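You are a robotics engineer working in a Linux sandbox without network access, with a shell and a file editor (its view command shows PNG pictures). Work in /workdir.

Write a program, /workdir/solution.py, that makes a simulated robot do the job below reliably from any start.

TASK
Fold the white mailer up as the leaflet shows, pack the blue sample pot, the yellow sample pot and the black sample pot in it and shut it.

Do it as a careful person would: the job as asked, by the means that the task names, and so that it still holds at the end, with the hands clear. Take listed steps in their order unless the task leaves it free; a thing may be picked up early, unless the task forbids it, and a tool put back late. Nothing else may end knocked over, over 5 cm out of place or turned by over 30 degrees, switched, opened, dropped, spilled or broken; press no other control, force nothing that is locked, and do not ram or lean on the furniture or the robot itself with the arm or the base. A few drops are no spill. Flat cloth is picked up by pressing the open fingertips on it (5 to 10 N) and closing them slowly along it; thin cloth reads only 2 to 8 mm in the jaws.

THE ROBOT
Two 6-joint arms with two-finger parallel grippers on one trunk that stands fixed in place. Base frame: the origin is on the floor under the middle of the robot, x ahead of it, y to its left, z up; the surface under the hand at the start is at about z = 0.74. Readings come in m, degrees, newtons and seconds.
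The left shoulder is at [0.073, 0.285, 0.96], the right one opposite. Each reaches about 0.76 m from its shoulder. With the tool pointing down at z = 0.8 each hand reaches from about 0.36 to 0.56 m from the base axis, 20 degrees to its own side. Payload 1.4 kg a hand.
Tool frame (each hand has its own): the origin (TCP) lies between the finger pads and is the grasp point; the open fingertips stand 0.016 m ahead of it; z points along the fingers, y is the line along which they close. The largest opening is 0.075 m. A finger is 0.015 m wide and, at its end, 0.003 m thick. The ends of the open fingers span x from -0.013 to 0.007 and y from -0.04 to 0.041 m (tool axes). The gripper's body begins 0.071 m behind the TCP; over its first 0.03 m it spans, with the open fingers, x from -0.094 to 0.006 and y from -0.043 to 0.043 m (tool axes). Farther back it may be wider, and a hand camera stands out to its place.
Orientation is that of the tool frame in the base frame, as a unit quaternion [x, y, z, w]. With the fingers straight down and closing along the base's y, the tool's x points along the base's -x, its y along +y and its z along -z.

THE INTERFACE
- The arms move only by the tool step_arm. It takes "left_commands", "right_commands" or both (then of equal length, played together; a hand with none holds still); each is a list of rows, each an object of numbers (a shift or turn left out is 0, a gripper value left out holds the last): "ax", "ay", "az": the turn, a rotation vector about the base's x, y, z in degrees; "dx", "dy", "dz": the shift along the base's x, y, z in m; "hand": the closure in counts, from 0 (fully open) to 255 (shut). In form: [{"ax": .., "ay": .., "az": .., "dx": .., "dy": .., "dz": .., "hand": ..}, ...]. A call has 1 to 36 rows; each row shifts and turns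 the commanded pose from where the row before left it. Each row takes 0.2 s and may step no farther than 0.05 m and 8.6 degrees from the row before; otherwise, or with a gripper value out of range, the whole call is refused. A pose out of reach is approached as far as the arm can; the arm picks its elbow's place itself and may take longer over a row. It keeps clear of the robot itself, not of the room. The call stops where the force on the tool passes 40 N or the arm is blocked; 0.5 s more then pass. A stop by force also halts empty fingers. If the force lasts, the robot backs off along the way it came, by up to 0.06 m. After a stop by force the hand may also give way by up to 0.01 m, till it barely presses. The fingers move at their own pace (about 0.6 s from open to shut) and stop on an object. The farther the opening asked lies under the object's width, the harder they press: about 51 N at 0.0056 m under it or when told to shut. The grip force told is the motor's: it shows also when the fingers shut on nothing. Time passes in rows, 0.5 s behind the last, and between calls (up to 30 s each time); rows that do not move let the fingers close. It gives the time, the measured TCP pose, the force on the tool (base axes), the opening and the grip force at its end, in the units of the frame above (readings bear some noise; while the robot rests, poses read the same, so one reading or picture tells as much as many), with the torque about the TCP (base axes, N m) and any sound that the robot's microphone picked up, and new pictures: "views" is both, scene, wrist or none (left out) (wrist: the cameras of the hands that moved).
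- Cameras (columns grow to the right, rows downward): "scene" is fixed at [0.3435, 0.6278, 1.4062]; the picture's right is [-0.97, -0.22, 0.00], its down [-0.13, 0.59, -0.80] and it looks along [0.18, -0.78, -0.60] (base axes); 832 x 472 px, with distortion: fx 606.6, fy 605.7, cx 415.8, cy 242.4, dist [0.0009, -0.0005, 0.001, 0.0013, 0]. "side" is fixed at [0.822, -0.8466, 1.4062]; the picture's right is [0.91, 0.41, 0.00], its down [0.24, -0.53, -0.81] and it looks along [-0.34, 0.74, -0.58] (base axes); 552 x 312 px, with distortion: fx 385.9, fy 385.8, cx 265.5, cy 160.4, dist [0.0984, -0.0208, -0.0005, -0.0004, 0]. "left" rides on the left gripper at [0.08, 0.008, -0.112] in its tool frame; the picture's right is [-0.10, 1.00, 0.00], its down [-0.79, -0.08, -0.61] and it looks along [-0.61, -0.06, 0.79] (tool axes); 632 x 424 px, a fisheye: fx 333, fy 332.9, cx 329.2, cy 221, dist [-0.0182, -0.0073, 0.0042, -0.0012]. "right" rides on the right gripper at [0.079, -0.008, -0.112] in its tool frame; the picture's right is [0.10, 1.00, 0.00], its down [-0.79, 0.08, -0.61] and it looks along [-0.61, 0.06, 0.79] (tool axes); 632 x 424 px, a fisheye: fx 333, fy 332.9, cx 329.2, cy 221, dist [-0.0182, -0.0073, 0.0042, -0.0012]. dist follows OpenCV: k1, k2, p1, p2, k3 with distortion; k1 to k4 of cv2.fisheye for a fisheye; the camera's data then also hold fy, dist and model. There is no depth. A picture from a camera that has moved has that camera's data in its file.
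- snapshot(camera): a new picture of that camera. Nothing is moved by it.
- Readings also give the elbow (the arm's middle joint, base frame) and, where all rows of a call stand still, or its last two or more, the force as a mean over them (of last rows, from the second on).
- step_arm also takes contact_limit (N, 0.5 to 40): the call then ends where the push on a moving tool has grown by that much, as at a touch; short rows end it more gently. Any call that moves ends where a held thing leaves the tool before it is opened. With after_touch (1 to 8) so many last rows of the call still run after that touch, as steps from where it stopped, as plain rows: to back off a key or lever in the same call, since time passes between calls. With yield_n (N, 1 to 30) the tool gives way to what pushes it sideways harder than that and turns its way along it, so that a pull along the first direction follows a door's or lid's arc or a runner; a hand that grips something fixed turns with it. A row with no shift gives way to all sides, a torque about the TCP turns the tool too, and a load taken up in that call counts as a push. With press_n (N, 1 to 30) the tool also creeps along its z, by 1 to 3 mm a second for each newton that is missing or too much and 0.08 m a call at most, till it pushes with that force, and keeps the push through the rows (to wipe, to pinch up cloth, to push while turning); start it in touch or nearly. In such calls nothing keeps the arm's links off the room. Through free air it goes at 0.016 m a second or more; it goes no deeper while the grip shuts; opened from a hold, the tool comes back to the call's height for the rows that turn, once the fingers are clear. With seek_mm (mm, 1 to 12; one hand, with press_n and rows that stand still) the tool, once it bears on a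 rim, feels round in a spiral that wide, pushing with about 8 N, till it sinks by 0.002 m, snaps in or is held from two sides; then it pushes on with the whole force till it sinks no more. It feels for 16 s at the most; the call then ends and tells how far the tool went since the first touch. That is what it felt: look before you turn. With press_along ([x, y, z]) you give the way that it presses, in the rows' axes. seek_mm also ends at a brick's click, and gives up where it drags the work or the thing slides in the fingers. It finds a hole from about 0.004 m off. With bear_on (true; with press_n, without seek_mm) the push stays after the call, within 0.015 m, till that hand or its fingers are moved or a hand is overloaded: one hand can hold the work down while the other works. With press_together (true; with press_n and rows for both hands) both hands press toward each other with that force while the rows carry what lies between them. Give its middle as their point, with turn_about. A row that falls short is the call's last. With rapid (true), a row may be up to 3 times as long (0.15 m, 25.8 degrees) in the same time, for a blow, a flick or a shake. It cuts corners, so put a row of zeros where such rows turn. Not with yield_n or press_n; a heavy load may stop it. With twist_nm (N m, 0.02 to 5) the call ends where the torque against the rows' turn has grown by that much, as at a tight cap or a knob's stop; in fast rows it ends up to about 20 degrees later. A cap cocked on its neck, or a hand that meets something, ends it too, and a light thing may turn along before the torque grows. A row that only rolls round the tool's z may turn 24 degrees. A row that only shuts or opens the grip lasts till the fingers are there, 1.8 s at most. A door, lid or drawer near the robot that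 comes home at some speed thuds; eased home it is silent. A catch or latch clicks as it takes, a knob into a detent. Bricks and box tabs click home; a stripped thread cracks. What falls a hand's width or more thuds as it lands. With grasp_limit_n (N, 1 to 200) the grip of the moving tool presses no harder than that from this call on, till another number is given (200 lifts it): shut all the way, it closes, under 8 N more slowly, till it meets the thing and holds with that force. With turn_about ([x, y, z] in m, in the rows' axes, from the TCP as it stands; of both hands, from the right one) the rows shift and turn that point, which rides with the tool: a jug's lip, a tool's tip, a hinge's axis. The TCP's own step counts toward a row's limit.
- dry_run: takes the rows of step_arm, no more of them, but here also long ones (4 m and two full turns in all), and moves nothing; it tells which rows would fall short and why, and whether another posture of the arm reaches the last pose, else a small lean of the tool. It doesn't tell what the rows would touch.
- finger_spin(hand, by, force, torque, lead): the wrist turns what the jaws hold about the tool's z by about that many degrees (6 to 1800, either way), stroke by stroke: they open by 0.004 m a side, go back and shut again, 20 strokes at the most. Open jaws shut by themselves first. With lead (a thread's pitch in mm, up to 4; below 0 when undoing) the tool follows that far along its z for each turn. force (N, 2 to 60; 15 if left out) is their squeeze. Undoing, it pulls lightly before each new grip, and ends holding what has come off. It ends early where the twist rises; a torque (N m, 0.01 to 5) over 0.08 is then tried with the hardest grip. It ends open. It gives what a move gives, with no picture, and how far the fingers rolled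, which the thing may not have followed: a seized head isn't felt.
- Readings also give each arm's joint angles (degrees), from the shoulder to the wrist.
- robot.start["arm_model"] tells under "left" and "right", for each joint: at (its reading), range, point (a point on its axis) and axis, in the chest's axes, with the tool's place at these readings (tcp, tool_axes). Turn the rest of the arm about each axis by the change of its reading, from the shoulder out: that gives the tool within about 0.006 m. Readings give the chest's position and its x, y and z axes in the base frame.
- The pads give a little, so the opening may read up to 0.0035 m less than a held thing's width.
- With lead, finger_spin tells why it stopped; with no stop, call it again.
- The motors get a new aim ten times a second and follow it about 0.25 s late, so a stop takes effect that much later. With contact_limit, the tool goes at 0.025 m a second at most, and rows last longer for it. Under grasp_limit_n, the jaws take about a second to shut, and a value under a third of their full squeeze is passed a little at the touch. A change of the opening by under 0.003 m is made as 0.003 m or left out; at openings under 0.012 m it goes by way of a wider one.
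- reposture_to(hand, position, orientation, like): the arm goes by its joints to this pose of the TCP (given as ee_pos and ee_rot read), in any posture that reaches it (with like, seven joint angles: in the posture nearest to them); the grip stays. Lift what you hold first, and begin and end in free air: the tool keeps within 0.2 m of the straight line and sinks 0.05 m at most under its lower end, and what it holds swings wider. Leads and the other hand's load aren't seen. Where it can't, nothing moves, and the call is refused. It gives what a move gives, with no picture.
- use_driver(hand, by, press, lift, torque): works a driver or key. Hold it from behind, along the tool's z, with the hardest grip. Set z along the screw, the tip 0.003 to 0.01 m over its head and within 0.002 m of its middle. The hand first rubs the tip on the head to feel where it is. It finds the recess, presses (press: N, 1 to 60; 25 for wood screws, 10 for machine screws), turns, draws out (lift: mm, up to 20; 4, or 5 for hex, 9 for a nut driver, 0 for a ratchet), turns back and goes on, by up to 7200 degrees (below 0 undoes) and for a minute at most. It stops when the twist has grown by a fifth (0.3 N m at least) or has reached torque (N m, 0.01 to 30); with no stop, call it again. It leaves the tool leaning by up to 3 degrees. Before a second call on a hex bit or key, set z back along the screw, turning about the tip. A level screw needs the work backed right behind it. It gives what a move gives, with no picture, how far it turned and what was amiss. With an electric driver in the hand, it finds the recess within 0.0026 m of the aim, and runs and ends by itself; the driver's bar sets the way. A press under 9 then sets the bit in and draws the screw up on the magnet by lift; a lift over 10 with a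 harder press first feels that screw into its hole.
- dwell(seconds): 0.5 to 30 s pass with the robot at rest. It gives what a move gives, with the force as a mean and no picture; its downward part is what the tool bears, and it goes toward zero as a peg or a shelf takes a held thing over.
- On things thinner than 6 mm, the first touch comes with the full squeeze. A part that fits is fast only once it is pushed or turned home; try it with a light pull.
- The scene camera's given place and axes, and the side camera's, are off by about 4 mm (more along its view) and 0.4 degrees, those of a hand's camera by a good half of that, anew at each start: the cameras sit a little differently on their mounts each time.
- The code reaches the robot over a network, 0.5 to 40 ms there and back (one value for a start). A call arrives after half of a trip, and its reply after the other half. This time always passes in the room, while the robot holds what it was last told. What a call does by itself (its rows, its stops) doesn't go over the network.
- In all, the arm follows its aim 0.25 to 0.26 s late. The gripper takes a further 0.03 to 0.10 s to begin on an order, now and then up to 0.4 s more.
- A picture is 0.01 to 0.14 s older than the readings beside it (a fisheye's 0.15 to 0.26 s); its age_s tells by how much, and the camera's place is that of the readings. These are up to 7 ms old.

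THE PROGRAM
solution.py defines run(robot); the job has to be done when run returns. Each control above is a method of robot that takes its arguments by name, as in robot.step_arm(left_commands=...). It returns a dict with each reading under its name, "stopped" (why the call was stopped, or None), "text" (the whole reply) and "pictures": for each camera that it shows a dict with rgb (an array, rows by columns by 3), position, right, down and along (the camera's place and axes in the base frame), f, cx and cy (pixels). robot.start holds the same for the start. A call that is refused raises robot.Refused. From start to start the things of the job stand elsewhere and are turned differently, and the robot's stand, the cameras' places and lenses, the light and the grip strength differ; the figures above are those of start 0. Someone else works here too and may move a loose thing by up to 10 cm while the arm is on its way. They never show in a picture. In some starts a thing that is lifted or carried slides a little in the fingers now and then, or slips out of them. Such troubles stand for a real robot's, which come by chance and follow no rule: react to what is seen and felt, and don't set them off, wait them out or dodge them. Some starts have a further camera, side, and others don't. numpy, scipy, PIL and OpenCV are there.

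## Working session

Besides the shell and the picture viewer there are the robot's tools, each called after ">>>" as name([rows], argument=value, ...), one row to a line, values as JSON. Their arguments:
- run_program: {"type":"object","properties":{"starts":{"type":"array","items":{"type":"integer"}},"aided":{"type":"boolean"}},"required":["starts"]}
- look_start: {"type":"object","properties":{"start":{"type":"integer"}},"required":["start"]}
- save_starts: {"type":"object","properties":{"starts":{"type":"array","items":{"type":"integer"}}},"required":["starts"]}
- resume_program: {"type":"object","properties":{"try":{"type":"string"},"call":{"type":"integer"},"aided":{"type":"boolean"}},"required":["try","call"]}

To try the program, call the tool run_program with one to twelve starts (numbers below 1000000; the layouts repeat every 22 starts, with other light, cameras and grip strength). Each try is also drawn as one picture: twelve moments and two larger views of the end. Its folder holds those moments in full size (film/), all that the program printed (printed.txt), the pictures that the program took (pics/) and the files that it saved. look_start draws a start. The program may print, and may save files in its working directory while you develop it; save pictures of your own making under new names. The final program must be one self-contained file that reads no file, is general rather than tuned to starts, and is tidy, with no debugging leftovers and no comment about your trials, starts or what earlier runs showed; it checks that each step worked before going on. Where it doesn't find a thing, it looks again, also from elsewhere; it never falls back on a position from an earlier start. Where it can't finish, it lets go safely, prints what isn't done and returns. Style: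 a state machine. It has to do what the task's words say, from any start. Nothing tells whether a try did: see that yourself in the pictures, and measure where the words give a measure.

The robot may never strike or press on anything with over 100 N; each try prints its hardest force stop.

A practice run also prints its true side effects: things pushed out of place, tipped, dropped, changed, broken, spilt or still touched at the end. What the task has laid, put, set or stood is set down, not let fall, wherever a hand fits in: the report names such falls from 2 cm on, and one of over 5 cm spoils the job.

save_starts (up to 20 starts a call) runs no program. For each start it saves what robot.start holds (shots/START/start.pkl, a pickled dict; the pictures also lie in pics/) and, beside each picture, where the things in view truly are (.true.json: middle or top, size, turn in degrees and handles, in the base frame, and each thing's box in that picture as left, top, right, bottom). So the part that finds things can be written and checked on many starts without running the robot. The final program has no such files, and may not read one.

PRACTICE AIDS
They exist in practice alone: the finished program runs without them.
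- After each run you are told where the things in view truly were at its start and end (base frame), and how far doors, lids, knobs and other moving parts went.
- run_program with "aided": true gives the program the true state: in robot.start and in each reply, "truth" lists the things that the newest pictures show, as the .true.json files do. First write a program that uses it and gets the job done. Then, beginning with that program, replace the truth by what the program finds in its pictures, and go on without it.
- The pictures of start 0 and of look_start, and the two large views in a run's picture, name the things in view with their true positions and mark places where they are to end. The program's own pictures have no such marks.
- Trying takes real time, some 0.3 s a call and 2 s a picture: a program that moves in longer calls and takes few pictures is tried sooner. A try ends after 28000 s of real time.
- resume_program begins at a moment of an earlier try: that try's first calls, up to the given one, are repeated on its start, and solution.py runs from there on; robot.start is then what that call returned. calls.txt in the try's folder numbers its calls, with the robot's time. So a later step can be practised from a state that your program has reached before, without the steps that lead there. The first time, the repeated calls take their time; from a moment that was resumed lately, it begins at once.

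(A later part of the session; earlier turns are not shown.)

>>> run_program(starts=[56,75,66,67,68,69,70,71,72,73,74,84], aided=true)

```text
start 56: the program ran to its end; ended at 891 s after 504 calls; force stops 0; side effects: none; picture: runs/102_start56/film.png
truly, at the start (base frame, m): white mailer middle [0.444, 0.037, 0.741], turned -73.0 degrees; blue sample pot middle [0.575, 0.356, 0.752], turned 16.0 degrees; white mailer inside top [0.447, 0.038, 0.743], turned -73.0 degrees; yellow sample pot middle [0.63, -0.191, 0.752], turned -87.0 degrees; black sample pot middle [0.718, -0.178, 0.752], turned 21.0 degrees; white mailer left front ear middle [0.322, 0.124, 0.741], turned to -0.0 degrees (shut 90.0, open 0.0); white mailer left wall top middle [0.398, 0.191, 0.741], turned to 0.0 degrees (shut 90.0, open 0.0); white mailer left outer wall middle [0.408, 0.157, 0.741], turned to 0.0 degrees (shut 90.0, open 0.0); white mailer left inner wall middle [0.388, 0.223, 0.741], turned to 0.0 degrees (shut 90.0, open 0.0); white mailer front wall middle [0.355, 0.011, 0.741], turned to 0.0 degrees (shut 90.0, open 0.0); white mailer left back ear middle [0.498, 0.176, 0.741], turned to 0.0 degrees (shut 90.0, open 0.0); white mailer back wall middle [0.533, 0.064, 0.741], turned to -0.0 degrees (shut 90.0, open 0.0); white mailer right front ear middle [0.389, -0.101, 0.741], turned to -0.0 degrees (shut 90.0, open 0.0); white mailer right outer wall middle [0.479, -0.083, 0.741], turned to 0.0 degrees (shut 90.0, open 0.0); white mailer left lid wing middle [0.591, 0.191, 0.741], turned to 0.0 degrees (shut 90.0, open 0.0); white mailer lid middle [0.62, 0.09, 0.741], turned to -0.0 degrees (shut 90.0, open 0.0)
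truly, at the end (base frame, m): white mailer middle [0.455, 0.048, 0.741], turned -80.0 degrees; blue sample pot middle [0.466, 0.078, 0.755], turned 22.0 degrees; white mailer inside top [0.459, 0.049, 0.743], turned -80.0 degrees; black sample pot middle [0.431, 0.042, 0.755], turned 19.0 degrees; white mailer left wall top middle [0.44, 0.137, 0.805], turned to 81.6 degrees (shut 90.0, open 0.0); white mailer left front ear middle [0.406, 0.131, 0.772], turned to 89.5 degrees (shut 90.0, open 0.0); white mailer left outer wall middle [0.44, 0.14, 0.773], turned to 89.6 degrees (shut 90.0, open 0.0); white mailer left inner wall middle [0.441, 0.133, 0.774], turned to 97.7 degrees (shut 90.0, open 0.0); white mailer left lid wing middle [0.443, 0.124, 0.779], turned to 103.2 degrees (shut 90.0, open 0.0); white mailer left back ear middle [0.473, 0.142, 0.771], turned to 89.6 degrees (shut 90.0, open 0.0); white mailer lid middle [0.455, 0.048, 0.802], turned to 91.0 degrees (shut 90.0, open 0.0); white mailer front wall middle [0.394, 0.038, 0.773], turned to 89.2 degrees (shut 90.0, open 0.0); white mailer tuck flap middle [0.397, 0.038, 0.772], turned to 88.6 degrees (shut 90.0, open 0.0); white mailer right front ear middle [0.436, -0.047, 0.772], turned to 89.5 degrees (shut 90.0, open 0.0); white mailer right wall top middle [0.47, -0.041, 0.805], turned to 83.8 degrees (shut 90.0, open 0.0); white mailer right outer wall middle [0.47, -0.044, 0.773], turned to 89.6 degrees (shut 90.0, open 0.0)
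truly, parts that move: white mailer left front ear turns from 90 (shut) to 0 (open) degrees: -0 at the start, -21.9 to 150.8 on the way, 89.5 at the end; white mailer left wall top turns from 90 (shut) to 0 (open) degrees: 0 at the start, 0 to 98 on the way, 81.6 at the end; white mailer left outer wall turns from 90 (shut) to 0 (open) degrees: 0 at the start, -2.1 to 90.4 on the way, 89.6 at the end; white mailer left inner wall turns from 90 (shut) to 0 (open) degrees: 0 at the start, 0 to 110.3 on the way, 97.7 at the end; white mailer front wall turns from 90 (shut) to 0 (open) degrees: 0 at the start, 0 to 145.9 on the way, 89.2 at the end; white mailer left back ear turns from 90 (shut) to 0 (open) degrees: 0 at the start, 0 to 153 on the way, 89.6 at the end; white mailer back wall turns from 90 (shut) to 0 (open) degrees: -0 at the start, -0.3 to 91.2 on the way, 91.2 at the end; white mailer right front ear turns from 90 (shut) to 0 (open) degrees: -0 at the start, -21.9 to 151.4 on the way, 89.5 at the end
DONE #504 t=891 real=1512 end

start 75: the program ran to its end; ended at 800 s after 440 calls; force stops 0; side effects: none; picture: runs/102_start75/film.png
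truly, at the start (base frame, m): white mailer middle [0.367, -0.077, 0.741], turned -57.0 degrees; blue sample pot middle [0.37, 0.309, 0.752], turned -81.0 degrees; white mailer inside top [0.37, -0.074, 0.743], turned -57.0 degrees; yellow sample pot middle [0.583, -0.261, 0.752], turned -25.0 degrees; black sample pot middle [0.548, -0.378, 0.752], turned 2.0 degrees; white mailer left wall top middle [0.279, 0.057, 0.741], turned to 0.0 degrees (shut 90.0, open 0.0); white mailer left inner wall middle [0.26, 0.086, 0.741], turned to 0.0 degrees (shut 90.0, open 0.0); white mailer left outer wall middle [0.298, 0.028, 0.741], turned to 0.0 degrees (shut 90.0, open 0.0); white mailer left front ear middle [0.226, -0.029, 0.741], turned to -0.0 degrees (shut 90.0, open 0.0); white mailer left back ear middle [0.379, 0.072, 0.741], turned to 0.0 degrees (shut 90.0, open 0.0); white mailer front wall middle [0.29, -0.128, 0.741], turned to 0.0 degrees (shut 90.0, open 0.0); white mailer back wall middle [0.445, -0.025, 0.741], turned to -0.0 degrees (shut 90.0, open 0.0); white mailer left lid wing middle [0.464, 0.113, 0.741], turned to 0.0 degrees (shut 90.0, open 0.0); white mailer lid middle [0.521, 0.025, 0.741], turned to -0.0 degrees (shut 90.0, open 0.0); white mailer right outer wall middle [0.436, -0.181, 0.741], turned to 0.0 degrees (shut 90.0, open 0.0); white mailer right front ear middle [0.355, -0.225, 0.741], turned to -0.0 degrees (shut 90.0, open 0.0)
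truly, at the end (base frame, m): white mailer middle [0.443, 0.043, 0.741], turned -82.0 degrees; blue sample pot middle [0.455, 0.074, 0.755], turned -74.0 degrees; white mailer inside top [0.447, 0.043, 0.743], turned -82.0 degrees; yellow sample pot middle [0.468, 0.016, 0.755], turned -21.0 degrees; black sample pot middle [0.421, 0.037, 0.755], turned 22.0 degrees; white mailer left wall top middle [0.43, 0.132, 0.805], turned to 82.4 degrees (shut 90.0, open 0.0); white mailer left front ear middle [0.396, 0.127, 0.772], turned to 89.5 degrees (shut 90.0, open 0.0); white mailer left outer wall middle [0.429, 0.135, 0.773], turned to 89.6 degrees (shut 90.0, open 0.0); white mailer left inner wall middle [0.43, 0.128, 0.774], turned to 96.9 degrees (shut 90.0, open 0.0); white mailer left lid wing middle [0.432, 0.119, 0.779], turned to 103.2 degrees (shut 90.0, open 0.0); white mailer left back ear middle [0.463, 0.137, 0.771], turned to 89.6 degrees (shut 90.0, open 0.0); white mailer lid middle [0.443, 0.043, 0.802], turned to 91.0 degrees (shut 90.0, open 0.0); white mailer right front ear middle [0.422, -0.051, 0.772], turned to 89.5 degrees (shut 90.0, open 0.0); white mailer front wall middle [0.382, 0.034, 0.773], turned to 89.2 degrees (shut 90.0, open 0.0); white mailer tuck flap middle [0.385, 0.034, 0.772], turned to 88.6 degrees (shut 90.0, open 0.0); white mailer right wall top middle [0.456, -0.046, 0.805], turned to 80.0 degrees (shut 90.0, open 0.0)
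truly, parts that move: white mailer left wall top turns from 90 (shut) to 0 (open) degrees: 0 at the start, 0 to 97.8 on the way, 82.4 at the end; white mailer left inner wall turns from 90 (shut) to 0 (open) degrees: 0 at the start, 0 to 109.6 on the way, 96.9 at the end; white mailer left outer wall turns from 90 (shut) to 0 (open) degrees: 0 at the start, 0 to 90.4 on the way, 89.6 at the end; white mailer left front ear turns from 90 (shut) to 0 (open) degrees: -0 at the start, -21.8 to 147.9 on the way, 89.5 at the end; white mailer left back ear turns from 90 (shut) to 0 (open) degrees: 0 at the start, 0 to 153.5 on the way, 89.6 at the end; white mailer front wall turns from 90 (shut) to 0 (open) degrees: 0 at the start, 0 to 145.9 on the way, 89.2 at the end; white mailer back wall turns from 90 (shut) to 0 (open) degrees: -0 at the start, -0.3 to 91.2 on the way, 91.2 at the end; white mailer left lid wing turns from 90 (shut) to 0 (open) degrees: 0 at the start, 0 to 172 on the way, 103.2 at the end
DONE #440 t=800 real=1409 end

start 66: the program ran to its end; ended at 814 s after 448 calls; force stops 0; side effects: none; picture: runs/102_start66/film.png
truly, at the start (base frame, m): white mailer middle [0.417, -0.103, 0.741], turned 61.0 degrees; blue sample pot middle [0.444, 0.148, 0.752], turned -98.0 degrees; white mailer inside top [0.414, -0.101, 0.743], turned 61.0 degrees; yellow sample pot middle [0.41, -0.456, 0.752], turned -54.0 degrees; black sample pot middle [0.498, -0.32, 0.752], turned -34.0 degrees; white mailer lid middle [0.255, -0.015, 0.741], turned to -0.0 degrees (shut 90.0, open 0.0); white mailer right lid wing middle [0.305, 0.079, 0.741], turned to 0.0 degrees (shut 90.0, open 0.0); white mailer back wall middle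 [0.336, -0.058, 0.741], turned to -0.0 degrees (shut 90.0, open 0.0); white mailer tuck flap middle [0.178, 0.027, 0.741], turned to -0.0 degrees (shut 90.0, open 0.0); white mailer left inner wall middle [0.325, -0.273, 0.741], turned to 0.0 degrees (shut 90.0, open 0.0); white mailer left wall top middle [0.341, -0.243, 0.741], turned to 0.0 degrees (shut 90.0, open 0.0); white mailer right back ear middle [0.393, 0.044, 0.741], turned to 0.0 degrees (shut 90.0, open 0.0); white mailer left outer wall middle [0.358, -0.213, 0.741], turned to 0.0 degrees (shut 90.0, open 0.0); white mailer left lid wing middle [0.204, -0.107, 0.741], turned to 0.0 degrees (shut 90.0, open 0.0); white mailer left back ear middle [0.281, -0.162, 0.741], turned to 0.0 degrees (shut 90.0, open 0.0); white mailer left front ear middle [0.442, -0.25, 0.741], turned to -0.0 degrees (shut 90.0, open 0.0)
truly, at the end (base frame, m): white mailer middle [0.447, 0.051, 0.741], turned -91.0 degrees; blue sample pot middle [0.461, 0.08, 0.755], turned -76.0 degrees; white mailer inside top [0.451, 0.051, 0.743], turned -91.0 degrees; yellow sample pot middle [0.47, 0.018, 0.755], turned -31.0 degrees; black sample pot middle [0.422, 0.048, 0.755], turned -34.0 degrees; white mailer left wall top middle [0.449, 0.141, 0.805], turned to 79.8 degrees (shut 90.0, open 0.0); white mailer left front ear middle [0.415, 0.142, 0.772], turned to 89.6 degrees (shut 90.0, open 0.0); white mailer left outer wall middle [0.449, 0.144, 0.773], turned to 89.6 degrees (shut 90.0, open 0.0); white mailer left inner wall middle [0.449, 0.137, 0.775], turned to 99.5 degrees (shut 90.0, open 0.0); white mailer left lid wing middle [0.449, 0.127, 0.779], turned to 103.2 degrees (shut 90.0, open 0.0); white mailer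 left back ear middle [0.483, 0.14, 0.771], turned to 89.6 degrees (shut 90.0, open 0.0); white mailer front wall middle [0.385, 0.052, 0.773], turned to 89.2 degrees (shut 90.0, open 0.0); white mailer tuck flap middle [0.388, 0.052, 0.772], turned to 88.6 degrees (shut 90.0, open 0.0); white mailer lid middle [0.447, 0.051, 0.802], turned to 91.0 degrees (shut 90.0, open 0.0); white mailer right wall top middle [0.445, -0.039, 0.805], turned to 81.3 degrees (shut 90.0, open 0.0); white mailer right front ear middle [0.411, -0.038, 0.772], turned to 89.5 degrees (shut 90.0, open 0.0)
truly, parts that move: white mailer lid turns from 90 (shut) to 0 (open) degrees: -0 at the start, -2.5 to 91 on the way, 91 at the end; white mailer right lid wing turns from 90 (shut) to 0 (open) degrees: 0 at the start, -0.1 to 172 on the way, 103.3 at the end; white mailer back wall turns from 90 (shut) to 0 (open) degrees: -0 at the start, -0.4 to 91.2 on the way, 91.2 at the end; white mailer tuck flap turns from 90 (shut) to 0 (open) degrees: -0 at the start, -0 to 115.2 on the way, 88.6 at the end; white mailer left inner wall turns from 90 (shut) to 0 (open) degrees: 0 at the start, 0 to 107.3 on the way, 99.5 at the end; white mailer left wall top turns from 90 (shut) to 0 (open) degrees: 0 at the start, 0 to 98.3 on the way, 79.8 at the end; white mailer right back ear turns from 90 (shut) to 0 (open) degrees: 0 at the start, 0 to 153.4 on the way, 89.6 at the end; white mailer left outer wall turns from 90 (shut) to 0 (open) degrees: 0 at the start, 0 to 90.4 on the way, 89.6 at the end
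DONE #448 t=814 real=1407 end

start 67: the program ran to its end; ended at 844 s after 463 calls; force stops 1, the hardest at 40 N; side effects: none; picture: runs/102_start67/film.png
truly, at the start (base frame, m): white mailer middle [0.452, 0.123, 0.741], turned -71.0 degrees; blue sample pot middle [0.558, 0.372, 0.752], turned -11.0 degrees; white mailer inside top [0.456, 0.124, 0.743], turned -71.0 degrees; yellow sample pot middle [0.564, -0.135, 0.752], turned 113.0 degrees; black sample pot middle [0.472, -0.194, 0.752], turned -176.0 degrees; white mailer left front ear middle [0.326, 0.203, 0.741], turned to -0.0 degrees (shut 90.0, open 0.0); white mailer left outer wall middle [0.41, 0.241, 0.741], turned to 0.0 degrees (shut 90.0, open 0.0); white mailer left wall top middle [0.399, 0.274, 0.741], turned to 0.0 degrees (shut 90.0, open 0.0); white mailer front wall middle [0.365, 0.092, 0.741], turned to 0.0 degrees (shut 90.0, open 0.0); white mailer left inner wall middle [0.387, 0.306, 0.741], turned to 0.0 degrees (shut 90.0, open 0.0); white mailer right front ear middle [0.405, -0.018, 0.741], turned to -0.0 degrees (shut 90.0, open 0.0); white mailer left back ear middle [0.499, 0.264, 0.741], turned to 0.0 degrees (shut 90.0, open 0.0); white mailer back wall middle [0.54, 0.154, 0.741], turned to -0.0 degrees (shut 90.0, open 0.0); white mailer right outer wall middle [0.494, 0.005, 0.741], turned to 0.0 degrees (shut 90.0, open 0.0); white mailer right wall top middle [0.505, -0.028, 0.741], turned to 0.0 degrees (shut 90.0, open 0.0); white mailer right inner wall middle [0.517, -0.06, 0.741], turned to 0.0 degrees (shut 90.0, open 0.0)
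truly, at the end (base frame, m): white mailer middle [0.45, 0.046, 0.741], turned -81.0 degrees; blue sample pot middle [0.463, 0.076, 0.755], turned -8.0 degrees; white mailer inside top [0.454, 0.047, 0.743], turned -81.0 degrees; yellow sample pot middle [0.473, 0.021, 0.755], turned 102.0 degrees; white mailer left wall top middle [0.435, 0.135, 0.805], turned to 83.1 degrees (shut 90.0, open 0.0); white mailer left front ear middle [0.401, 0.129, 0.772], turned to 89.5 degrees (shut 90.0, open 0.0); white mailer left outer wall middle [0.435, 0.138, 0.773], turned to 89.6 degrees (shut 90.0, open 0.0); white mailer left inner wall middle [0.436, 0.131, 0.774], turned to 96.2 degrees (shut 90.0, open 0.0); white mailer left lid wing middle [0.438, 0.122, 0.779], turned to 103.2 degrees (shut 90.0, open 0.0); white mailer left back ear middle [0.468, 0.141, 0.771], turned to 89.6 degrees (shut 90.0, open 0.0); white mailer lid middle [0.45, 0.046, 0.802], turned to 91.1 degrees (shut 90.0, open 0.0); white mailer front wall middle [0.389, 0.036, 0.773], turned to 89.3 degrees (shut 90.0, open 0.0); white mailer tuck flap middle [0.392, 0.037, 0.772], turned to 88.5 degrees (shut 90.0, open 0.0); white mailer right front ear middle [0.431, -0.048, 0.772], turned to 89.5 degrees (shut 90.0, open 0.0); white mailer right wall top middle [0.465, -0.043, 0.805], turned to 80.9 degrees (shut 90.0, open 0.0); white mailer right outer wall middle [0.465, -0.046, 0.773], turned to 89.6 degrees (shut 90.0, open 0.0)
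truly, parts that move: white mailer left front ear turns from 90 (shut) to 0 (open) degrees: -0 at the start, -20.9 to 149.6 on the way, 89.5 at the end; white mailer left outer wall turns from 90 (shut) to 0 (open) degrees: 0 at the start, -0.8 to 90.4 on the way, 89.6 at the end; white mailer left wall top turns from 90 (shut) to 0 (open) degrees: 0 at the start, -0.1 to 98.1 on the way, 83.1 at the end; white mailer front wall turns from 90 (shut) to 0 (open) degrees: 0 at the start, 0 to 145.5 on the way, 89.3 at the end; white mailer left inner wall turns from 90 (shut) to 0 (open) degrees: 0 at the start, 0 to 109.2 on the way, 96.2 at the end; white mailer right front ear turns from 90 (shut) to 0 (open) degrees: -0 at the start, -20.9 to 150 on the way, 89.5 at the end; white mailer left back ear turns from 90 (shut) to 0 (open) degrees: 0 at the start, 0 to 153.3 on the way, 89.6 at the end; white mailer back wall turns from 90 (shut) to 0 (open) degrees: -0 at the start, -0.2 to 91.2 on the way, 91.2 at the end
DONE #463 t=844 real=1372 end

start 68: the program ran to its end; ended at 908 s after 512 calls; force stops 0; side effects: none; picture: runs/102_start68/film.png
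truly, at the start (base frame, m): white mailer middle [0.322, 0.065, 0.741], turned -87.0 degrees; blue sample pot middle [0.557, 0.288, 0.752], turned 170.0 degrees; white mailer inside top [0.326, 0.065, 0.743], turned -87.0 degrees; yellow sample pot middle [0.468, -0.166, 0.752], turned -47.0 degrees; black sample pot middle [0.586, -0.104, 0.752], turned 18.0 degrees; white mailer left outer wall middle [0.315, 0.189, 0.741], turned to 0.0 degrees (shut 90.0, open 0.0); white mailer left back ear middle [0.407, 0.187, 0.741], turned to 0.0 degrees (shut 90.0, open 0.0); white mailer left wall top middle [0.313, 0.224, 0.741], turned to 0.0 degrees (shut 90.0, open 0.0); white mailer left inner wall middle [0.311, 0.258, 0.741], turned to 0.0 degrees (shut 90.0, open 0.0); white mailer back wall middle [0.415, 0.07, 0.741], turned to -0.0 degrees (shut 90.0, open 0.0); white mailer left front ear middle [0.224, 0.177, 0.741], turned to -0.0 degrees (shut 90.0, open 0.0); white mailer left lid wing middle [0.501, 0.18, 0.741], turned to 0.0 degrees (shut 90.0, open 0.0); white mailer front wall middle [0.23, 0.059, 0.741], turned to 0.0 degrees (shut 90.0, open 0.0); white mailer lid middle [0.506, 0.075, 0.741], turned to -0.0 degrees (shut 90.0, open 0.0); white mailer right back ear middle [0.42, -0.047, 0.741], turned to 0.0 degrees (shut 90.0, open 0.0); white mailer right outer wall middle [0.329, -0.06, 0.741], turned to 0.0 degrees (shut 90.0, open 0.0)
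truly, at the end (base frame, m): white mailer middle [0.443, 0.034, 0.741], turned -88.0 degrees; blue sample pot middle [0.461, 0.066, 0.755], turned 172.0 degrees; white mailer inside top [0.447, 0.034, 0.743], turned -88.0 degrees; black sample pot middle [0.414, 0.03, 0.755], turned 0.0 degrees; white mailer left wall top middle [0.44, 0.124, 0.805], turned to 80.2 degrees (shut 90.0, open 0.0); white mailer left front ear middle [0.405, 0.123, 0.772], turned to 89.5 degrees (shut 90.0, open 0.0); white mailer left outer wall middle [0.44, 0.127, 0.773], turned to 89.6 degrees (shut 90.0, open 0.0); white mailer left inner wall middle [0.44, 0.12, 0.775], turned to 99.0 degrees (shut 90.0, open 0.0); white mailer left lid wing middle [0.441, 0.11, 0.779], turned to 103.2 degrees (shut 90.0, open 0.0); white mailer left back ear middle [0.473, 0.125, 0.771], turned to 89.6 degrees (shut 90.0, open 0.0); white mailer front wall middle [0.381, 0.031, 0.773], turned to 89.3 degrees (shut 90.0, open 0.0); white mailer tuck flap middle [0.384, 0.032, 0.772], turned to 88.5 degrees (shut 90.0, open 0.0); white mailer lid middle [0.444, 0.034, 0.802], turned to 91.1 degrees (shut 90.0, open 0.0); white mailer right front ear middle [0.412, -0.058, 0.772], turned to 89.5 degrees (shut 90.0, open 0.0); white mailer right wall top middle [0.447, -0.056, 0.805], turned to 81.4 degrees (shut 90.0, open 0.0); white mailer right outer wall middle [0.447, -0.06, 0.773], turned to 89.6 degrees (shut 90.0, open 0.0)
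truly, parts that move: white mailer left outer wall turns from 90 (shut) to 0 (open) degrees: 0 at the start, 0 to 90.4 on the way, 89.6 at the end; white mailer left back ear turns from 90 (shut) to 0 (open) degrees: 0 at the start, 0 to 153.9 on the way, 89.6 at the end; white mailer left wall top turns from 90 (shut) to 0 (open) degrees: 0 at the start, 0 to 98.2 on the way, 80.2 at the end; white mailer left inner wall turns from 90 (shut) to 0 (open) degrees: 0 at the start, 0 to 104.6 on the way, 99 at the end; white mailer back wall turns from 90 (shut) to 0 (open) degrees: -0 at the start, -0.4 to 91.2 on the way, 91.2 at the end; white mailer left front ear turns from 90 (shut) to 0 (open) degrees: -0 at the start, -16.7 to 150.1 on the way, 89.5 at the end; white mailer left lid wing turns from 90 (shut) to 0 (open) degrees: 0 at the start, -0.3 to 172 on the way, 103.2 at the end; white mailer front wall turns from 90 (shut) to 0 (open) degrees: 0 at the start, 0 to 144 on the way, 89.3 at the end
DONE #512 t=908 real=1535 end

start 69: the program ran to its end; ended at 1048 s after 521 calls; force stops 0; side effects: none; picture: runs/102_start69/film.png
truly, at the start (base frame, m): white mailer middle [0.448, -0.006, 0.741], turned -110.0 degrees; blue sample pot middle [0.449, 0.297, 0.752], turned 18.0 degrees; white mailer inside top [0.452, -0.007, 0.743], turned -110.0 degrees; yellow sample pot middle [0.303, -0.274, 0.752], turned -103.0 degrees; black sample pot middle [0.512, -0.209, 0.752], turned 41.0 degrees; white mailer right wall top middle [0.393, -0.156, 0.741], turned to 0.0 degrees (shut 90.0, open 0.0); white mailer right inner wall middle [0.381, -0.188, 0.741], turned to 0.0 degrees (shut 90.0, open 0.0); white mailer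 right outer wall middle [0.405, -0.123, 0.741], turned to 0.0 degrees (shut 90.0, open 0.0); white mailer front wall middle [0.361, 0.026, 0.741], turned to 0.0 degrees (shut 90.0, open 0.0); white mailer right front ear middle [0.322, -0.085, 0.741], turned to -0.0 degrees (shut 90.0, open 0.0); white mailer left front ear middle [0.403, 0.136, 0.741], turned to -0.0 degrees (shut 90.0, open 0.0); white mailer right back ear middle [0.494, -0.148, 0.741], turned to 0.0 degrees (shut 90.0, open 0.0); white mailer left outer wall middle [0.491, 0.111, 0.741], turned to 0.0 degrees (shut 90.0, open 0.0); white mailer left wall top middle [0.503, 0.144, 0.741], turned to 0.0 degrees (shut 90.0, open 0.0); white mailer left inner wall middle [0.515, 0.176, 0.741], turned to 0.0 degrees (shut 90.0, open 0.0); white mailer back wall middle [0.536, -0.038, 0.741], turned to -0.0 degrees (shut 90.0, open 0.0)
truly, at the end (base frame, m): white mailer middle [0.369, -0.036, 0.742], turned -78.0 degrees; blue sample pot middle [0.588, 0.389, 0.752], turned 37.0 degrees; white mailer inside top [0.373, -0.035, 0.743], turned -78.0 degrees; yellow sample pot middle [0.589, -0.408, 0.752], turned -122.0 degrees; black sample pot middle [0.584, -0.331, 0.752], turned 28.0 degrees; white mailer right inner wall middle [0.402, -0.197, 0.811], turned to 1.0 degrees (shut 90.0, open 0.0); white mailer right wall top middle [0.398, -0.179, 0.782], turned to 19.2 degrees (shut 90.0, open 0.0); white mailer right front ear middle [0.342, -0.134, 0.779], turned to 86.9 degrees (shut 90.0, open 0.0); white mailer right outer wall middle [0.393, -0.152, 0.76], turned to 36.5 degrees (shut 90.0, open 0.0); white mailer left wall top middle [0.343, 0.091, 0.797], turned to 19.8 degrees (shut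 90.0, open 0.0); white mailer left inner wall middle [0.347, 0.071, 0.823], turned to 57.3 degrees (shut 90.0, open 0.0); white mailer left outer wall middle [0.347, 0.073, 0.768], turned to 56.0 degrees (shut 90.0, open 0.0); white mailer right back ear middle [0.459, -0.109, 0.78], turned to 90.4 degrees (shut 90.0, open 0.0); white mailer left back ear middle [0.423, 0.067, 0.78], turned to 89.8 degrees (shut 90.0, open 0.0); white mailer left lid wing middle [0.513, 0.101, 0.803], turned to 0.9 degrees (shut 90.0, open 0.0); white mailer left front ear middle [0.306, 0.044, 0.779], turned to 88.3 degrees (shut 90.0, open 0.0)
truly, parts that move: white mailer right wall top turns from 90 (shut) to 0 (open) degrees: 0 at the start, -0.1 to 46.4 on the way, 19.2 at the end; white mailer right inner wall turns from 90 (shut) to 0 (open) degrees: 0 at the start, -0.1 to 12.7 on the way, 1 at the end; white mailer right outer wall turns from 90 (shut) to 0 (open) degrees: 0 at the start, 0 to 90.4 on the way, 36.5 at the end; white mailer front wall turns from 90 (shut) to 0 (open) degrees: 0 at the start, 0 to 145.1 on the way, 70.1 at the end; white mailer right front ear turns from 90 (shut) to 0 (open) degrees: -0 at the start, -19.9 to 148.3 on the way, 86.9 at the end; white mailer left front ear turns from 90 (shut) to 0 (open) degrees: -0 at the start, -19.9 to 150.7 on the way, 88.3 at the end; white mailer right back ear turns from 90 (shut) to 0 (open) degrees: 0 at the start, 0 to 153.8 on the way, 90.4 at the end; white mailer left outer wall turns from 90 (shut) to 0 (open) degrees: 0 at the start, 0 to 99.2 on the way, 56 at the end
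  #521 anchor right  #521 t=1048 real=1641 end

start 70: the program ran to its end; ended at 817 s after 449 calls; force stops 0; side effects: none; picture: runs/102_start70/film.png
truly, at the start (base frame, m): white mailer middle [0.427, -0.021, 0.741], turned -105.0 degrees; blue sample pot middle [0.575, 0.373, 0.752], turned 164.0 degrees; white mailer inside top [0.431, -0.022, 0.743], turned -105.0 degrees; yellow sample pot middle [0.455, -0.353, 0.752], turned 140.0 degrees; black sample pot middle [0.515, -0.263, 0.752], turned 137.0 degrees; white mailer front wall middle [0.338, 0.003, 0.741], turned to 0.0 degrees (shut 90.0, open 0.0); white mailer left front ear middle [0.369, 0.116, 0.741], turned to -0.0 degrees (shut 90.0, open 0.0); white mailer right front ear middle [0.308, -0.111, 0.741], turned to -0.0 degrees (shut 90.0, open 0.0); white mailer left outer wall middle [0.459, 0.1, 0.741], turned to 0.0 degrees (shut 90.0, open 0.0); white mailer left wall top middle [0.468, 0.133, 0.741], turned to 0.0 degrees (shut 90.0, open 0.0); white mailer right outer wall middle [0.395, -0.142, 0.741], turned to 0.0 degrees (shut 90.0, open 0.0); white mailer left inner wall middle [0.477, 0.166, 0.741], turned to 0.0 degrees (shut 90.0, open 0.0); white mailer right wall top middle [0.386, -0.176, 0.741], turned to 0.0 degrees (shut 90.0, open 0.0); white mailer back wall middle [0.517, -0.045, 0.741], turned to -0.0 degrees (shut 90.0, open 0.0); white mailer left back ear middle [0.546, 0.069, 0.741], turned to 0.0 degrees (shut 90.0, open 0.0); white mailer right inner wall middle [0.377, -0.209, 0.741], turned to 0.0 degrees (shut 90.0, open 0.0)
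truly, at the end (base frame, m): white mailer middle [0.455, 0.042, 0.741], turned -88.0 degrees; blue sample pot middle [0.468, 0.074, 0.755], turned 161.0 degrees; white mailer inside top [0.459, 0.042, 0.743], turned -88.0 degrees; yellow sample pot middle [0.468, 0.012, 0.755], turned 147.0 degrees; black sample pot middle [0.425, 0.037, 0.755], turned 136.0 degrees; white mailer left wall top middle [0.451, 0.132, 0.805], turned to 81.1 degrees (shut 90.0, open 0.0); white mailer left front ear middle [0.417, 0.13, 0.772], turned to 89.5 degrees (shut 90.0, open 0.0); white mailer left outer wall middle [0.451, 0.135, 0.773], turned to 89.6 degrees (shut 90.0, open 0.0); white mailer left inner wall middle [0.452, 0.128, 0.775], turned to 98.1 degrees (shut 90.0, open 0.0); white mailer left lid wing middle [0.452, 0.118, 0.779], turned to 103.2 degrees (shut 90.0, open 0.0); white mailer left back ear middle [0.485, 0.133, 0.771], turned to 89.6 degrees (shut 90.0, open 0.0); white mailer front wall middle [0.393, 0.039, 0.773], turned to 89.2 degrees (shut 90.0, open 0.0); white mailer tuck flap middle [0.396, 0.039, 0.772], turned to 88.6 degrees (shut 90.0, open 0.0); white mailer lid middle [0.455, 0.042, 0.802], turned to 91.0 degrees (shut 90.0, open 0.0); white mailer right front ear middle [0.424, -0.05, 0.772], turned to 89.5 degrees (shut 90.0, open 0.0); white mailer right wall top middle [0.459, -0.048, 0.805], turned to 82.5 degrees (shut 90.0, open 0.0)
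truly, parts that move: white mailer front wall turns from 90 (shut) to 0 (open) degrees: 0 at the start, 0 to 147.1 on the way, 89.2 at the end; white mailer left front ear turns from 90 (shut) to 0 (open) degrees: -0 at the start, -25.1 to 148.7 on the way, 89.5 at the end; white mailer right front ear turns from 90 (shut) to 0 (open) degrees: -0 at the start, -25.1 to 149.6 on the way, 89.5 at the end; white mailer left outer wall turns from 90 (shut) to 0 (open) degrees: 0 at the start, 0 to 90.4 on the way, 89.6 at the end; white mailer left wall top turns from 90 (shut) to 0 (open) degrees: 0 at the start, -0.1 to 98.1 on the way, 81.1 at the end; white mailer right outer wall turns from 90 (shut) to 0 (open) degrees: 0 at the start, 0 to 90.4 on the way, 89.6 at the end; white mailer left inner wall turns from 90 (shut) to 0 (open) degrees: 0 at the start, 0 to 110 on the way, 98.1 at the end; white mailer right wall top turns from 90 (shut) to 0 (open) degrees: 0 at the start, 0 to 98 on the way, 82.5 at the end
DONE #449 t=817 real=1326 end

start 71: the program ran to its end; ended at 897 s after 501 calls; force stops 0; side effects: none; picture: runs/102_start71/film.png
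truly, at the start (base frame, m): white mailer middle [0.441, 0.146, 0.741], turned 99.0 degrees; blue sample pot middle [0.616, 0.36, 0.752], turned 132.0 degrees; white mailer inside top [0.437, 0.145, 0.743], turned 99.0 degrees; yellow sample pot middle [0.573, -0.091, 0.752], turned -118.0 degrees; black sample pot middle [0.513, -0.16, 0.752], turned 1.0 degrees; white mailer right back ear middle [0.332, 0.247, 0.741], turned to 0.0 degrees (shut 90.0, open 0.0); white mailer right outer wall middle [0.422, 0.269, 0.741], turned to 0.0 degrees (shut 90.0, open 0.0); white mailer back wall middle [0.349, 0.131, 0.741], turned to -0.0 degrees (shut 90.0, open 0.0); white mailer right wall top middle [0.416, 0.303, 0.741], turned to 0.0 degrees (shut 90.0, open 0.0); white mailer right inner wall middle [0.411, 0.337, 0.741], turned to 0.0 degrees (shut 90.0, open 0.0); white mailer right lid wing middle [0.242, 0.221, 0.741], turned to 0.0 degrees (shut 90.0, open 0.0); white mailer right front ear middle [0.513, 0.276, 0.741], turned to -0.0 degrees (shut 90.0, open 0.0); white mailer lid middle [0.259, 0.117, 0.741], turned to -0.0 degrees (shut 90.0, open 0.0); white mailer front wall middle [0.533, 0.16, 0.741], turned to 0.0 degrees (shut 90.0, open 0.0); white mailer left back ear middle [0.369, 0.015, 0.741], turned to 0.0 degrees (shut 90.0, open 0.0); white mailer left outer wall middle [0.461, 0.022, 0.741], turned to 0.0 degrees (shut 90.0, open 0.0)
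truly, at the end (base frame, m): white mailer middle [0.46, 0.04, 0.741], turned -85.0 degrees; blue sample pot middle [0.478, 0.069, 0.755], turned 126.0 degrees; white mailer inside top [0.464, 0.04, 0.743], turned -85.0 degrees; yellow sample pot middle [0.474, 0.013, 0.755], turned -137.0 degrees; black sample pot middle [0.431, 0.036, 0.755], turned -10.0 degrees; white mailer left wall top middle [0.452, 0.129, 0.805], turned to 80.9 degrees (shut 90.0, open 0.0); white mailer left front ear middle [0.417, 0.126, 0.772], turned to 89.5 degrees (shut 90.0, open 0.0); white mailer left outer wall middle [0.451, 0.133, 0.773], turned to 89.6 degrees (shut 90.0, open 0.0); white mailer left inner wall middle [0.452, 0.126, 0.775], turned to 98.3 degrees (shut 90.0, open 0.0); white mailer left lid wing middle [0.453, 0.116, 0.779], turned to 103.2 degrees (shut 90.0, open 0.0); white mailer left back ear middle [0.485, 0.132, 0.771], turned to 89.6 degrees (shut 90.0, open 0.0); white mailer front wall middle [0.398, 0.034, 0.773], turned to 89.2 degrees (shut 90.0, open 0.0); white mailer tuck flap middle [0.401, 0.034, 0.772], turned to 88.6 degrees (shut 90.0, open 0.0); white mailer lid middle [0.46, 0.04, 0.802], turned to 91.0 degrees (shut 90.0, open 0.0); white mailer right front ear middle [0.433, -0.053, 0.772], turned to 89.5 degrees (shut 90.0, open 0.0); white mailer right wall top middle [0.468, -0.05, 0.805], turned to 79.8 degrees (shut 90.0, open 0.0)
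truly, parts that move: white mailer right back ear turns from 90 (shut) to 0 (open) degrees: 0 at the start, 0 to 153 on the way, 89.6 at the end; white mailer right outer wall turns from 90 (shut) to 0 (open) degrees: 0 at the start, 0 to 90.4 on the way, 89.6 at the end; white mailer back wall turns from 90 (shut) to 0 (open) degrees: -0 at the start, -0.4 to 91.2 on the way, 91.2 at the end; white mailer right wall top turns from 90 (shut) to 0 (open) degrees: 0 at the start, -0.1 to 98.1 on the way, 79.8 at the end; white mailer right inner wall turns from 90 (shut) to 0 (open) degrees: 0 at the start, 0 to 110.3 on the way, 99.5 at the end; white mailer right lid wing turns from 90 (shut) to 0 (open) degrees: 0 at the start, 0 to 172 on the way, 103.3 at the end; white mailer right front ear turns from 90 (shut) to 0 (open) degrees: -0 at the start, -27.4 to 144.5 on the way, 89.5 at the end; white mailer lid turns from 90 (shut) to 0 (open) degrees: -0 at the start, -2.1 to 91 on the way, 91 at the end
DONE #501 t=897 real=1407 end

start 72: the program ran to its end; ended at 875 s after 486 calls; force stops 0; side effects: none; picture: runs/102_start72/film.png
truly, at the start (base frame, m): white mailer middle [0.449, -0.068, 0.741], turned -14.0 degrees; blue sample pot middle [0.325, 0.289, 0.752], turned 78.0 degrees; white mailer inside top [0.45, -0.064, 0.743], turned -14.0 degrees; yellow sample pot middle [0.414, -0.277, 0.752], turned 77.0 degrees; black sample pot middle [0.347, -0.359, 0.752], turned -148.0 degrees; white mailer left inner wall middle [0.261, -0.02, 0.741], turned to 0.0 degrees (shut 90.0, open 0.0); white mailer left wall top middle [0.294, -0.029, 0.741], turned to 0.0 degrees (shut 90.0, open 0.0); white mailer left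 back ear middle [0.358, 0.05, 0.741], turned to 0.0 degrees (shut 90.0, open 0.0); white mailer left outer wall middle [0.328, -0.037, 0.741], turned to 0.0 degrees (shut 90.0, open 0.0); white mailer left lid wing middle [0.392, 0.138, 0.741], turned to 0.0 degrees (shut 90.0, open 0.0); white mailer left front ear middle [0.313, -0.128, 0.741], turned to -0.0 degrees (shut 90.0, open 0.0); white mailer back wall middle [0.472, 0.023, 0.741], turned to -0.0 degrees (shut 90.0, open 0.0); white mailer lid middle [0.494, 0.111, 0.741], turned to -0.0 degrees (shut 90.0, open 0.0); white mailer front wall middle [0.427, -0.158, 0.741], turned to 0.0 degrees (shut 90.0, open 0.0); white mailer tuck flap middle [0.515, 0.196, 0.741], turned to -0.0 degrees (shut 90.0, open 0.0); white mailer right front ear middle [0.541, -0.185, 0.741], turned to -0.0 degrees (shut 90.0, open 0.0)
truly, at the end (base frame, m): white mailer middle [0.445, 0.053, 0.741], turned -80.0 degrees; yellow sample pot middle [0.474, 0.031, 0.755], turned 82.0 degrees; black sample pot middle [0.425, 0.05, 0.755], turned -123.0 degrees; white mailer left wall top middle [0.43, 0.142, 0.805], turned to 83.3 degrees (shut 90.0, open 0.0); white mailer left front ear middle [0.396, 0.136, 0.772], turned to 89.5 degrees (shut 90.0, open 0.0); white mailer left outer wall middle [0.43, 0.145, 0.773], turned to 89.6 degrees (shut 90.0, open 0.0); white mailer left inner wall middle [0.431, 0.138, 0.774], turned to 96.0 degrees (shut 90.0, open 0.0); white mailer left lid wing middle [0.433, 0.128, 0.779], turned to 103.2 degrees (shut 90.0, open 0.0); white mailer left back ear middle [0.463, 0.147, 0.771], turned to 89.6 degrees (shut 90.0, open 0.0); white mailer lid middle [0.446, 0.053, 0.802], turned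 to 91.1 degrees (shut 90.0, open 0.0); white mailer front wall middle [0.384, 0.042, 0.773], turned to 89.3 degrees (shut 90.0, open 0.0); white mailer tuck flap middle [0.387, 0.043, 0.772], turned to 88.5 degrees (shut 90.0, open 0.0); white mailer right front ear middle [0.426, -0.042, 0.772], turned to 89.6 degrees (shut 90.0, open 0.0); white mailer right wall top middle [0.46, -0.036, 0.805], turned to 79.9 degrees (shut 90.0, open 0.0); white mailer right outer wall middle [0.461, -0.04, 0.773], turned to 89.6 degrees (shut 90.0, open 0.0); white mailer back wall middle [0.505, 0.063, 0.773], turned to 91.1 degrees (shut 90.0, open 0.0)
truly, parts that move: white mailer left inner wall turns from 90 (shut) to 0 (open) degrees: 0 at the start, 0 to 110.1 on the way, 96 at the end; white mailer left wall top turns from 90 (shut) to 0 (open) degrees: 0 at the start, 0 to 98.3 on the way, 83.3 at the end; white mailer left back ear turns from 90 (shut) to 0 (open) degrees: 0 at the start, 0 to 153.5 on the way, 89.6 at the end; white mailer left outer wall turns from 90 (shut) to 0 (open) degrees: 0 at the start, 0 to 90.4 on the way, 89.6 at the end; white mailer left lid wing turns from 90 (shut) to 0 (open) degrees: 0 at the start, 0 to 172 on the way, 103.2 at the end; white mailer left front ear turns from 90 (shut) to 0 (open) degrees: -0 at the start, -26.1 to 150.2 on the way, 89.5 at the end; white mailer back wall turns from 90 (shut) to 0 (open) degrees: -0 at the start, -0.1 to 91.2 on the way, 91.1 at the end; white mailer lid turns from 90 (shut) to 0 (open) degrees: -0 at the start, -2 to 91.1 on the way, 91.1 at the end
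DONE #486 t=875 real=1384 end

start 73: the program ran to its end; ended at 970 s after 539 calls; force stops 0; side effects: none; picture: runs/102_start73/film.png
truly, at the start (base frame, m): white mailer middle [0.431, 0.142, 0.741], turned -103.0 degrees; blue sample pot middle [0.529, 0.452, 0.752], turned 55.0 degrees; white mailer inside top [0.435, 0.141, 0.743], turned -103.0 degrees; yellow sample pot middle [0.501, -0.094, 0.752], turned 172.0 degrees; black sample pot middle [0.678, -0.238, 0.752], turned -1.0 degrees; white mailer front wall middle [0.341, 0.163, 0.741], turned to 0.0 degrees (shut 90.0, open 0.0); white mailer left front ear middle [0.369, 0.277, 0.741], turned to -0.0 degrees (shut 90.0, open 0.0); white mailer right front ear middle [0.315, 0.049, 0.741], turned to -0.0 degrees (shut 90.0, open 0.0); white mailer left outer wall middle [0.46, 0.263, 0.741], turned to 0.0 degrees (shut 90.0, open 0.0); white mailer left wall top middle [0.468, 0.297, 0.741], turned to 0.0 degrees (shut 90.0, open 0.0); white mailer right outer wall middle [0.402, 0.02, 0.741], turned to 0.0 degrees (shut 90.0, open 0.0); white mailer back wall middle [0.522, 0.12, 0.741], turned to -0.0 degrees (shut 90.0, open 0.0); white mailer left inner wall middle [0.476, 0.331, 0.741], turned to 0.0 degrees (shut 90.0, open 0.0); white mailer right wall top middle [0.394, -0.014, 0.741], turned to 0.0 degrees (shut 90.0, open 0.0); white mailer left back ear middle [0.547, 0.235, 0.741], turned to 0.0 degrees (shut 90.0, open 0.0); white mailer right back ear middle [0.493, 0.006, 0.741], turned to 0.0 degrees (shut 90.0, open 0.0)
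truly, at the end (base frame, m): white mailer middle [0.46, 0.056, 0.741], turned -89.0 degrees; blue sample pot middle [0.478, 0.087, 0.755], turned 41.0 degrees; black sample pot middle [0.431, 0.056, 0.755], turned -1.0 degrees; white mailer left wall top middle [0.459, 0.146, 0.805], turned to 83.0 degrees (shut 90.0, open 0.0); white mailer left front ear middle [0.424, 0.146, 0.772], turned to 89.5 degrees (shut 90.0, open 0.0); white mailer left outer wall middle [0.459, 0.15, 0.773], turned to 89.6 degrees (shut 90.0, open 0.0); white mailer left inner wall middle [0.459, 0.142, 0.774], turned to 96.2 degrees (shut 90.0, open 0.0); white mailer left lid wing middle [0.459, 0.133, 0.779], turned to 103.2 degrees (shut 90.0, open 0.0); white mailer left back ear middle [0.492, 0.147, 0.771], turned to 89.6 degrees (shut 90.0, open 0.0); white mailer front wall middle [0.398, 0.055, 0.773], turned to 89.2 degrees (shut 90.0, open 0.0); white mailer tuck flap middle [0.401, 0.055, 0.772], turned to 88.6 degrees (shut 90.0, open 0.0); white mailer lid middle [0.46, 0.056, 0.802], turned to 91.0 degrees (shut 90.0, open 0.0); white mailer right wall top middle [0.461, -0.034, 0.805], turned to 80.0 degrees (shut 90.0, open 0.0); white mailer right outer wall middle [0.461, -0.037, 0.773], turned to 89.6 degrees (shut 90.0, open 0.0); white mailer right inner wall middle [0.461, -0.03, 0.775], turned to 99.2 degrees (shut 90.0, open 0.0); white mailer right lid wing middle [0.461, -0.021, 0.779], turned to 103.3 degrees (shut 90.0, open 0.0)
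truly, parts that move: white mailer front wall turns from 90 (shut) to 0 (open) degrees: 0 at the start, 0 to 148.5 on the way, 89.2 at the end; white mailer left front ear turns from 90 (shut) to 0 (open) degrees: -0 at the start, -27.9 to 150.3 on the way, 89.5 at the end; white mailer right front ear turns from 90 (shut) to 0 (open) degrees: -0 at the start, -27.9 to 147.7 on the way, 89.5 at the end; white mailer left outer wall turns from 90 (shut) to 0 (open) degrees: 0 at the start, 0 to 90.4 on the way, 89.6 at the end; white mailer left wall top turns from 90 (shut) to 0 (open) degrees: 0 at the start, -0.1 to 98.3 on the way, 83 at the end; white mailer right outer wall turns from 90 (shut) to 0 (open) degrees: 0 at the start, -0.5 to 90.4 on the way, 89.6 at the end; white mailer back wall turns from 90 (shut) to 0 (open) degrees: -0 at the start, -0.2 to 91.2 on the way, 91.2 at the end; white mailer left inner wall turns from 90 (shut) to 0 (open) degrees: 0 at the start, 0 to 108.3 on the way, 96.2 at the end
DONE #539 t=970 real=1509 end

start 74: the program ran to its end; ended at 871 s after 488 calls; force stops 0; side effects: none; picture: runs/102_start74/film.png
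truly, at the start (base frame, m): white mailer middle [0.543, 0.158, 0.741], turned 87.0 degrees; blue sample pot middle [0.393, 0.35, 0.752], turned 178.0 degrees; white mailer inside top [0.539, 0.158, 0.743], turned 87.0 degrees; yellow sample pot middle [0.659, -0.275, 0.752], turned 172.0 degrees; black sample pot middle [0.451, -0.215, 0.752], turned -127.0 degrees; white mailer right lid wing middle [0.362, 0.272, 0.741], turned to 0.0 degrees (shut 90.0, open 0.0); white mailer right back ear middle [0.456, 0.28, 0.741], turned to 0.0 degrees (shut 90.0, open 0.0); white mailer lid middle [0.358, 0.167, 0.741], turned to -0.0 degrees (shut 90.0, open 0.0); white mailer back wall middle [0.449, 0.163, 0.741], turned to -0.0 degrees (shut 90.0, open 0.0); white mailer tuck flap middle [0.271, 0.171, 0.741], turned to -0.0 degrees (shut 90.0, open 0.0); white mailer right outer wall middle [0.548, 0.283, 0.741], turned to 0.0 degrees (shut 90.0, open 0.0); white mailer right wall top middle [0.55, 0.318, 0.741], turned to 0.0 degrees (shut 90.0, open 0.0); white mailer left lid wing middle [0.353, 0.061, 0.741], turned to 0.0 degrees (shut 90.0, open 0.0); white mailer right inner wall middle [0.551, 0.352, 0.741], turned to 0.0 degrees (shut 90.0, open 0.0); white mailer left back ear middle [0.446, 0.045, 0.741], turned to 0.0 degrees (shut 90.0, open 0.0); white mailer right front ear middle [0.639, 0.271, 0.741], turned to -0.0 degrees (shut 90.0, open 0.0)
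truly, at the end (base frame, m): white mailer middle [0.451, 0.033, 0.741], turned -81.0 degrees; blue sample pot middle [0.462, 0.062, 0.755], turned 176.0 degrees; white mailer inside top [0.455, 0.034, 0.743], turned -81.0 degrees; yellow sample pot middle [0.47, 0.005, 0.755], turned 177.0 degrees; black sample pot middle [0.422, 0.026, 0.755], turned -130.0 degrees; white mailer left wall top middle [0.438, 0.122, 0.805], turned to 82.6 degrees (shut 90.0, open 0.0); white mailer left front ear middle [0.404, 0.117, 0.772], turned to 89.5 degrees (shut 90.0, open 0.0); white mailer left outer wall middle [0.437, 0.125, 0.773], turned to 89.6 degrees (shut 90.0, open 0.0); white mailer left inner wall middle [0.438, 0.118, 0.774], turned to 96.7 degrees (shut 90.0, open 0.0); white mailer left lid wing middle [0.44, 0.109, 0.779], turned to 103.2 degrees (shut 90.0, open 0.0); white mailer left back ear middle [0.471, 0.127, 0.771], turned to 89.6 degrees (shut 90.0, open 0.0); white mailer lid middle [0.451, 0.033, 0.802], turned to 91.0 degrees (shut 90.0, open 0.0); white mailer right front ear middle [0.431, -0.061, 0.772], turned to 89.5 degrees (shut 90.0, open 0.0); white mailer front wall middle [0.39, 0.024, 0.773], turned to 89.2 degrees (shut 90.0, open 0.0); white mailer tuck flap middle [0.393, 0.024, 0.772], turned to 88.6 degrees (shut 90.0, open 0.0); white mailer right wall top middle [0.465, -0.056, 0.805], turned to 80.6 degrees (shut 90.0, open 0.0)
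truly, parts that move: white mailer right lid wing turns from 90 (shut) to 0 (open) degrees: 0 at the start, -2.4 to 172 on the way, 103.3 at the end; white mailer right back ear turns from 90 (shut) to 0 (open) degrees: 0 at the start, 0 to 153.9 on the way, 89.6 at the end; white mailer lid turns from 90 (shut) to 0 (open) degrees: -0 at the start, -1.9 to 91 on the way, 91 at the end; white mailer back wall turns from 90 (shut) to 0 (open) degrees: -0 at the start, -0.3 to 91.2 on the way, 91.2 at the end; white mailer tuck flap turns from 90 (shut) to 0 (open) degrees: -0 at the start, -0 to 115.2 on the way, 88.6 at the end; white mailer right outer wall turns from 90 (shut) to 0 (open) degrees: 0 at the start, 0 to 90.4 on the way, 89.6 at the end; white mailer right wall top turns from 90 (shut) to 0 (open) degrees: 0 at the start, 0 to 98.4 on the way, 80.6 at the end; white mailer left lid wing turns from 90 (shut) to 0 (open) degrees: 0 at the start, 0 to 172 on the way, 103.2 at the end
DONE #488 t=871 real=1392 end

start 84: the program ran to its end; ended at 879 s after 481 calls; force stops 1, the hardest at 40 N; side effects: none; picture: runs/102_start84/film.png
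truly, at the start (base frame, m): white mailer middle [0.472, 0.069, 0.741], turned 161.0 degrees; blue sample pot middle [0.457, 0.253, 0.752], turned 131.0 degrees; white mailer inside top [0.471, 0.065, 0.743], turned 161.0 degrees; yellow sample pot middle [0.656, -0.401, 0.752], turned -163.0 degrees; black sample pot middle [0.444, -0.396, 0.752], turned -121.0 degrees; white mailer right wall top middle [0.321, 0.12, 0.741], turned to 0.0 degrees (shut 90.0, open 0.0); white mailer right outer wall middle [0.354, 0.109, 0.741], turned to 0.0 degrees (shut 90.0, open 0.0); white mailer tuck flap middle [0.385, -0.189, 0.741], turned to -0.0 degrees (shut 90.0, open 0.0); white mailer right back ear middle [0.332, 0.02, 0.741], turned to 0.0 degrees (shut 90.0, open 0.0); white mailer right inner wall middle [0.288, 0.131, 0.741], turned to 0.0 degrees (shut 90.0, open 0.0); white mailer lid middle [0.413, -0.106, 0.741], turned to -0.0 degrees (shut 90.0, open 0.0); white mailer right lid wing middle [0.313, -0.073, 0.741], turned to 0.0 degrees (shut 90.0, open 0.0); white mailer right front ear middle [0.39, 0.194, 0.741], turned to -0.0 degrees (shut 90.0, open 0.0); white mailer back wall middle [0.443, -0.019, 0.741], turned to -0.0 degrees (shut 90.0, open 0.0); white mailer left lid wing middle [0.513, -0.14, 0.741], turned to 0.0 degrees (shut 90.0, open 0.0); white mailer front wall middle [0.502, 0.157, 0.741], turned to 0.0 degrees (shut 90.0, open 0.0)
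truly, at the end (base frame, m): white mailer middle [0.452, 0.047, 0.741], turned -80.0 degrees; blue sample pot middle [0.468, 0.081, 0.755], turned 152.0 degrees; white mailer inside top [0.456, 0.048, 0.743], turned -80.0 degrees; yellow sample pot middle [0.479, 0.024, 0.755], turned -144.0 degrees; black sample pot middle [0.429, 0.041, 0.755], turned -94.0 degrees; white mailer left wall top middle [0.436, 0.136, 0.805], turned to 80.1 degrees (shut 90.0, open 0.0); white mailer left front ear middle [0.403, 0.13, 0.772], turned to 89.5 degrees (shut 90.0, open 0.0); white mailer left outer wall middle [0.436, 0.139, 0.773], turned to 89.6 degrees (shut 90.0, open 0.0); white mailer left inner wall middle [0.437, 0.132, 0.775], turned to 99.2 degrees (shut 90.0, open 0.0); white mailer left lid wing middle [0.439, 0.123, 0.779], turned to 103.2 degrees (shut 90.0, open 0.0); white mailer left back ear middle [0.469, 0.141, 0.771], turned to 89.6 degrees (shut 90.0, open 0.0); white mailer lid middle [0.452, 0.047, 0.802], turned to 91.0 degrees (shut 90.0, open 0.0); white mailer front wall middle [0.391, 0.037, 0.773], turned to 89.2 degrees (shut 90.0, open 0.0); white mailer tuck flap middle [0.394, 0.037, 0.772], turned to 88.6 degrees (shut 90.0, open 0.0); white mailer right front ear middle [0.433, -0.048, 0.772], turned to 89.5 degrees (shut 90.0, open 0.0); white mailer right wall top middle [0.467, -0.042, 0.805], turned to 79.8 degrees (shut 90.0, open 0.0)
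truly, parts that move: white mailer right wall top turns from 90 (shut) to 0 (open) degrees: 0 at the start, 0 to 99.2 on the way, 79.8 at the end; white mailer right outer wall turns from 90 (shut) to 0 (open) degrees: 0 at the start, 0 to 90.4 on the way, 89.6 at the end; white mailer tuck flap turns from 90 (shut) to 0 (open) degrees: -0 at the start, -0 to 115.2 on the way, 88.6 at the end; white mailer right back ear turns from 90 (shut) to 0 (open) degrees: 0 at the start, 0 to 153.6 on the way, 89.6 at the end; white mailer right inner wall turns from 90 (shut) to 0 (open) degrees: 0 at the start, -0.1 to 110.2 on the way, 99.4 at the end; white mailer lid turns from 90 (shut) to 0 (open) degrees: -0 at the start, -1.6 to 91 on the way, 91 at the end; white mailer right lid wing turns from 90 (shut) to 0 (open) degrees: 0 at the start, 0 to 172 on the way, 103.3 at the end; white mailer right front ear turns from 90 (shut) to 0 (open) degrees: -0 at the start, -26.2 to 150.5 on the way, 89.5 at the end
DONE #481 t=879 real=1408 end
```

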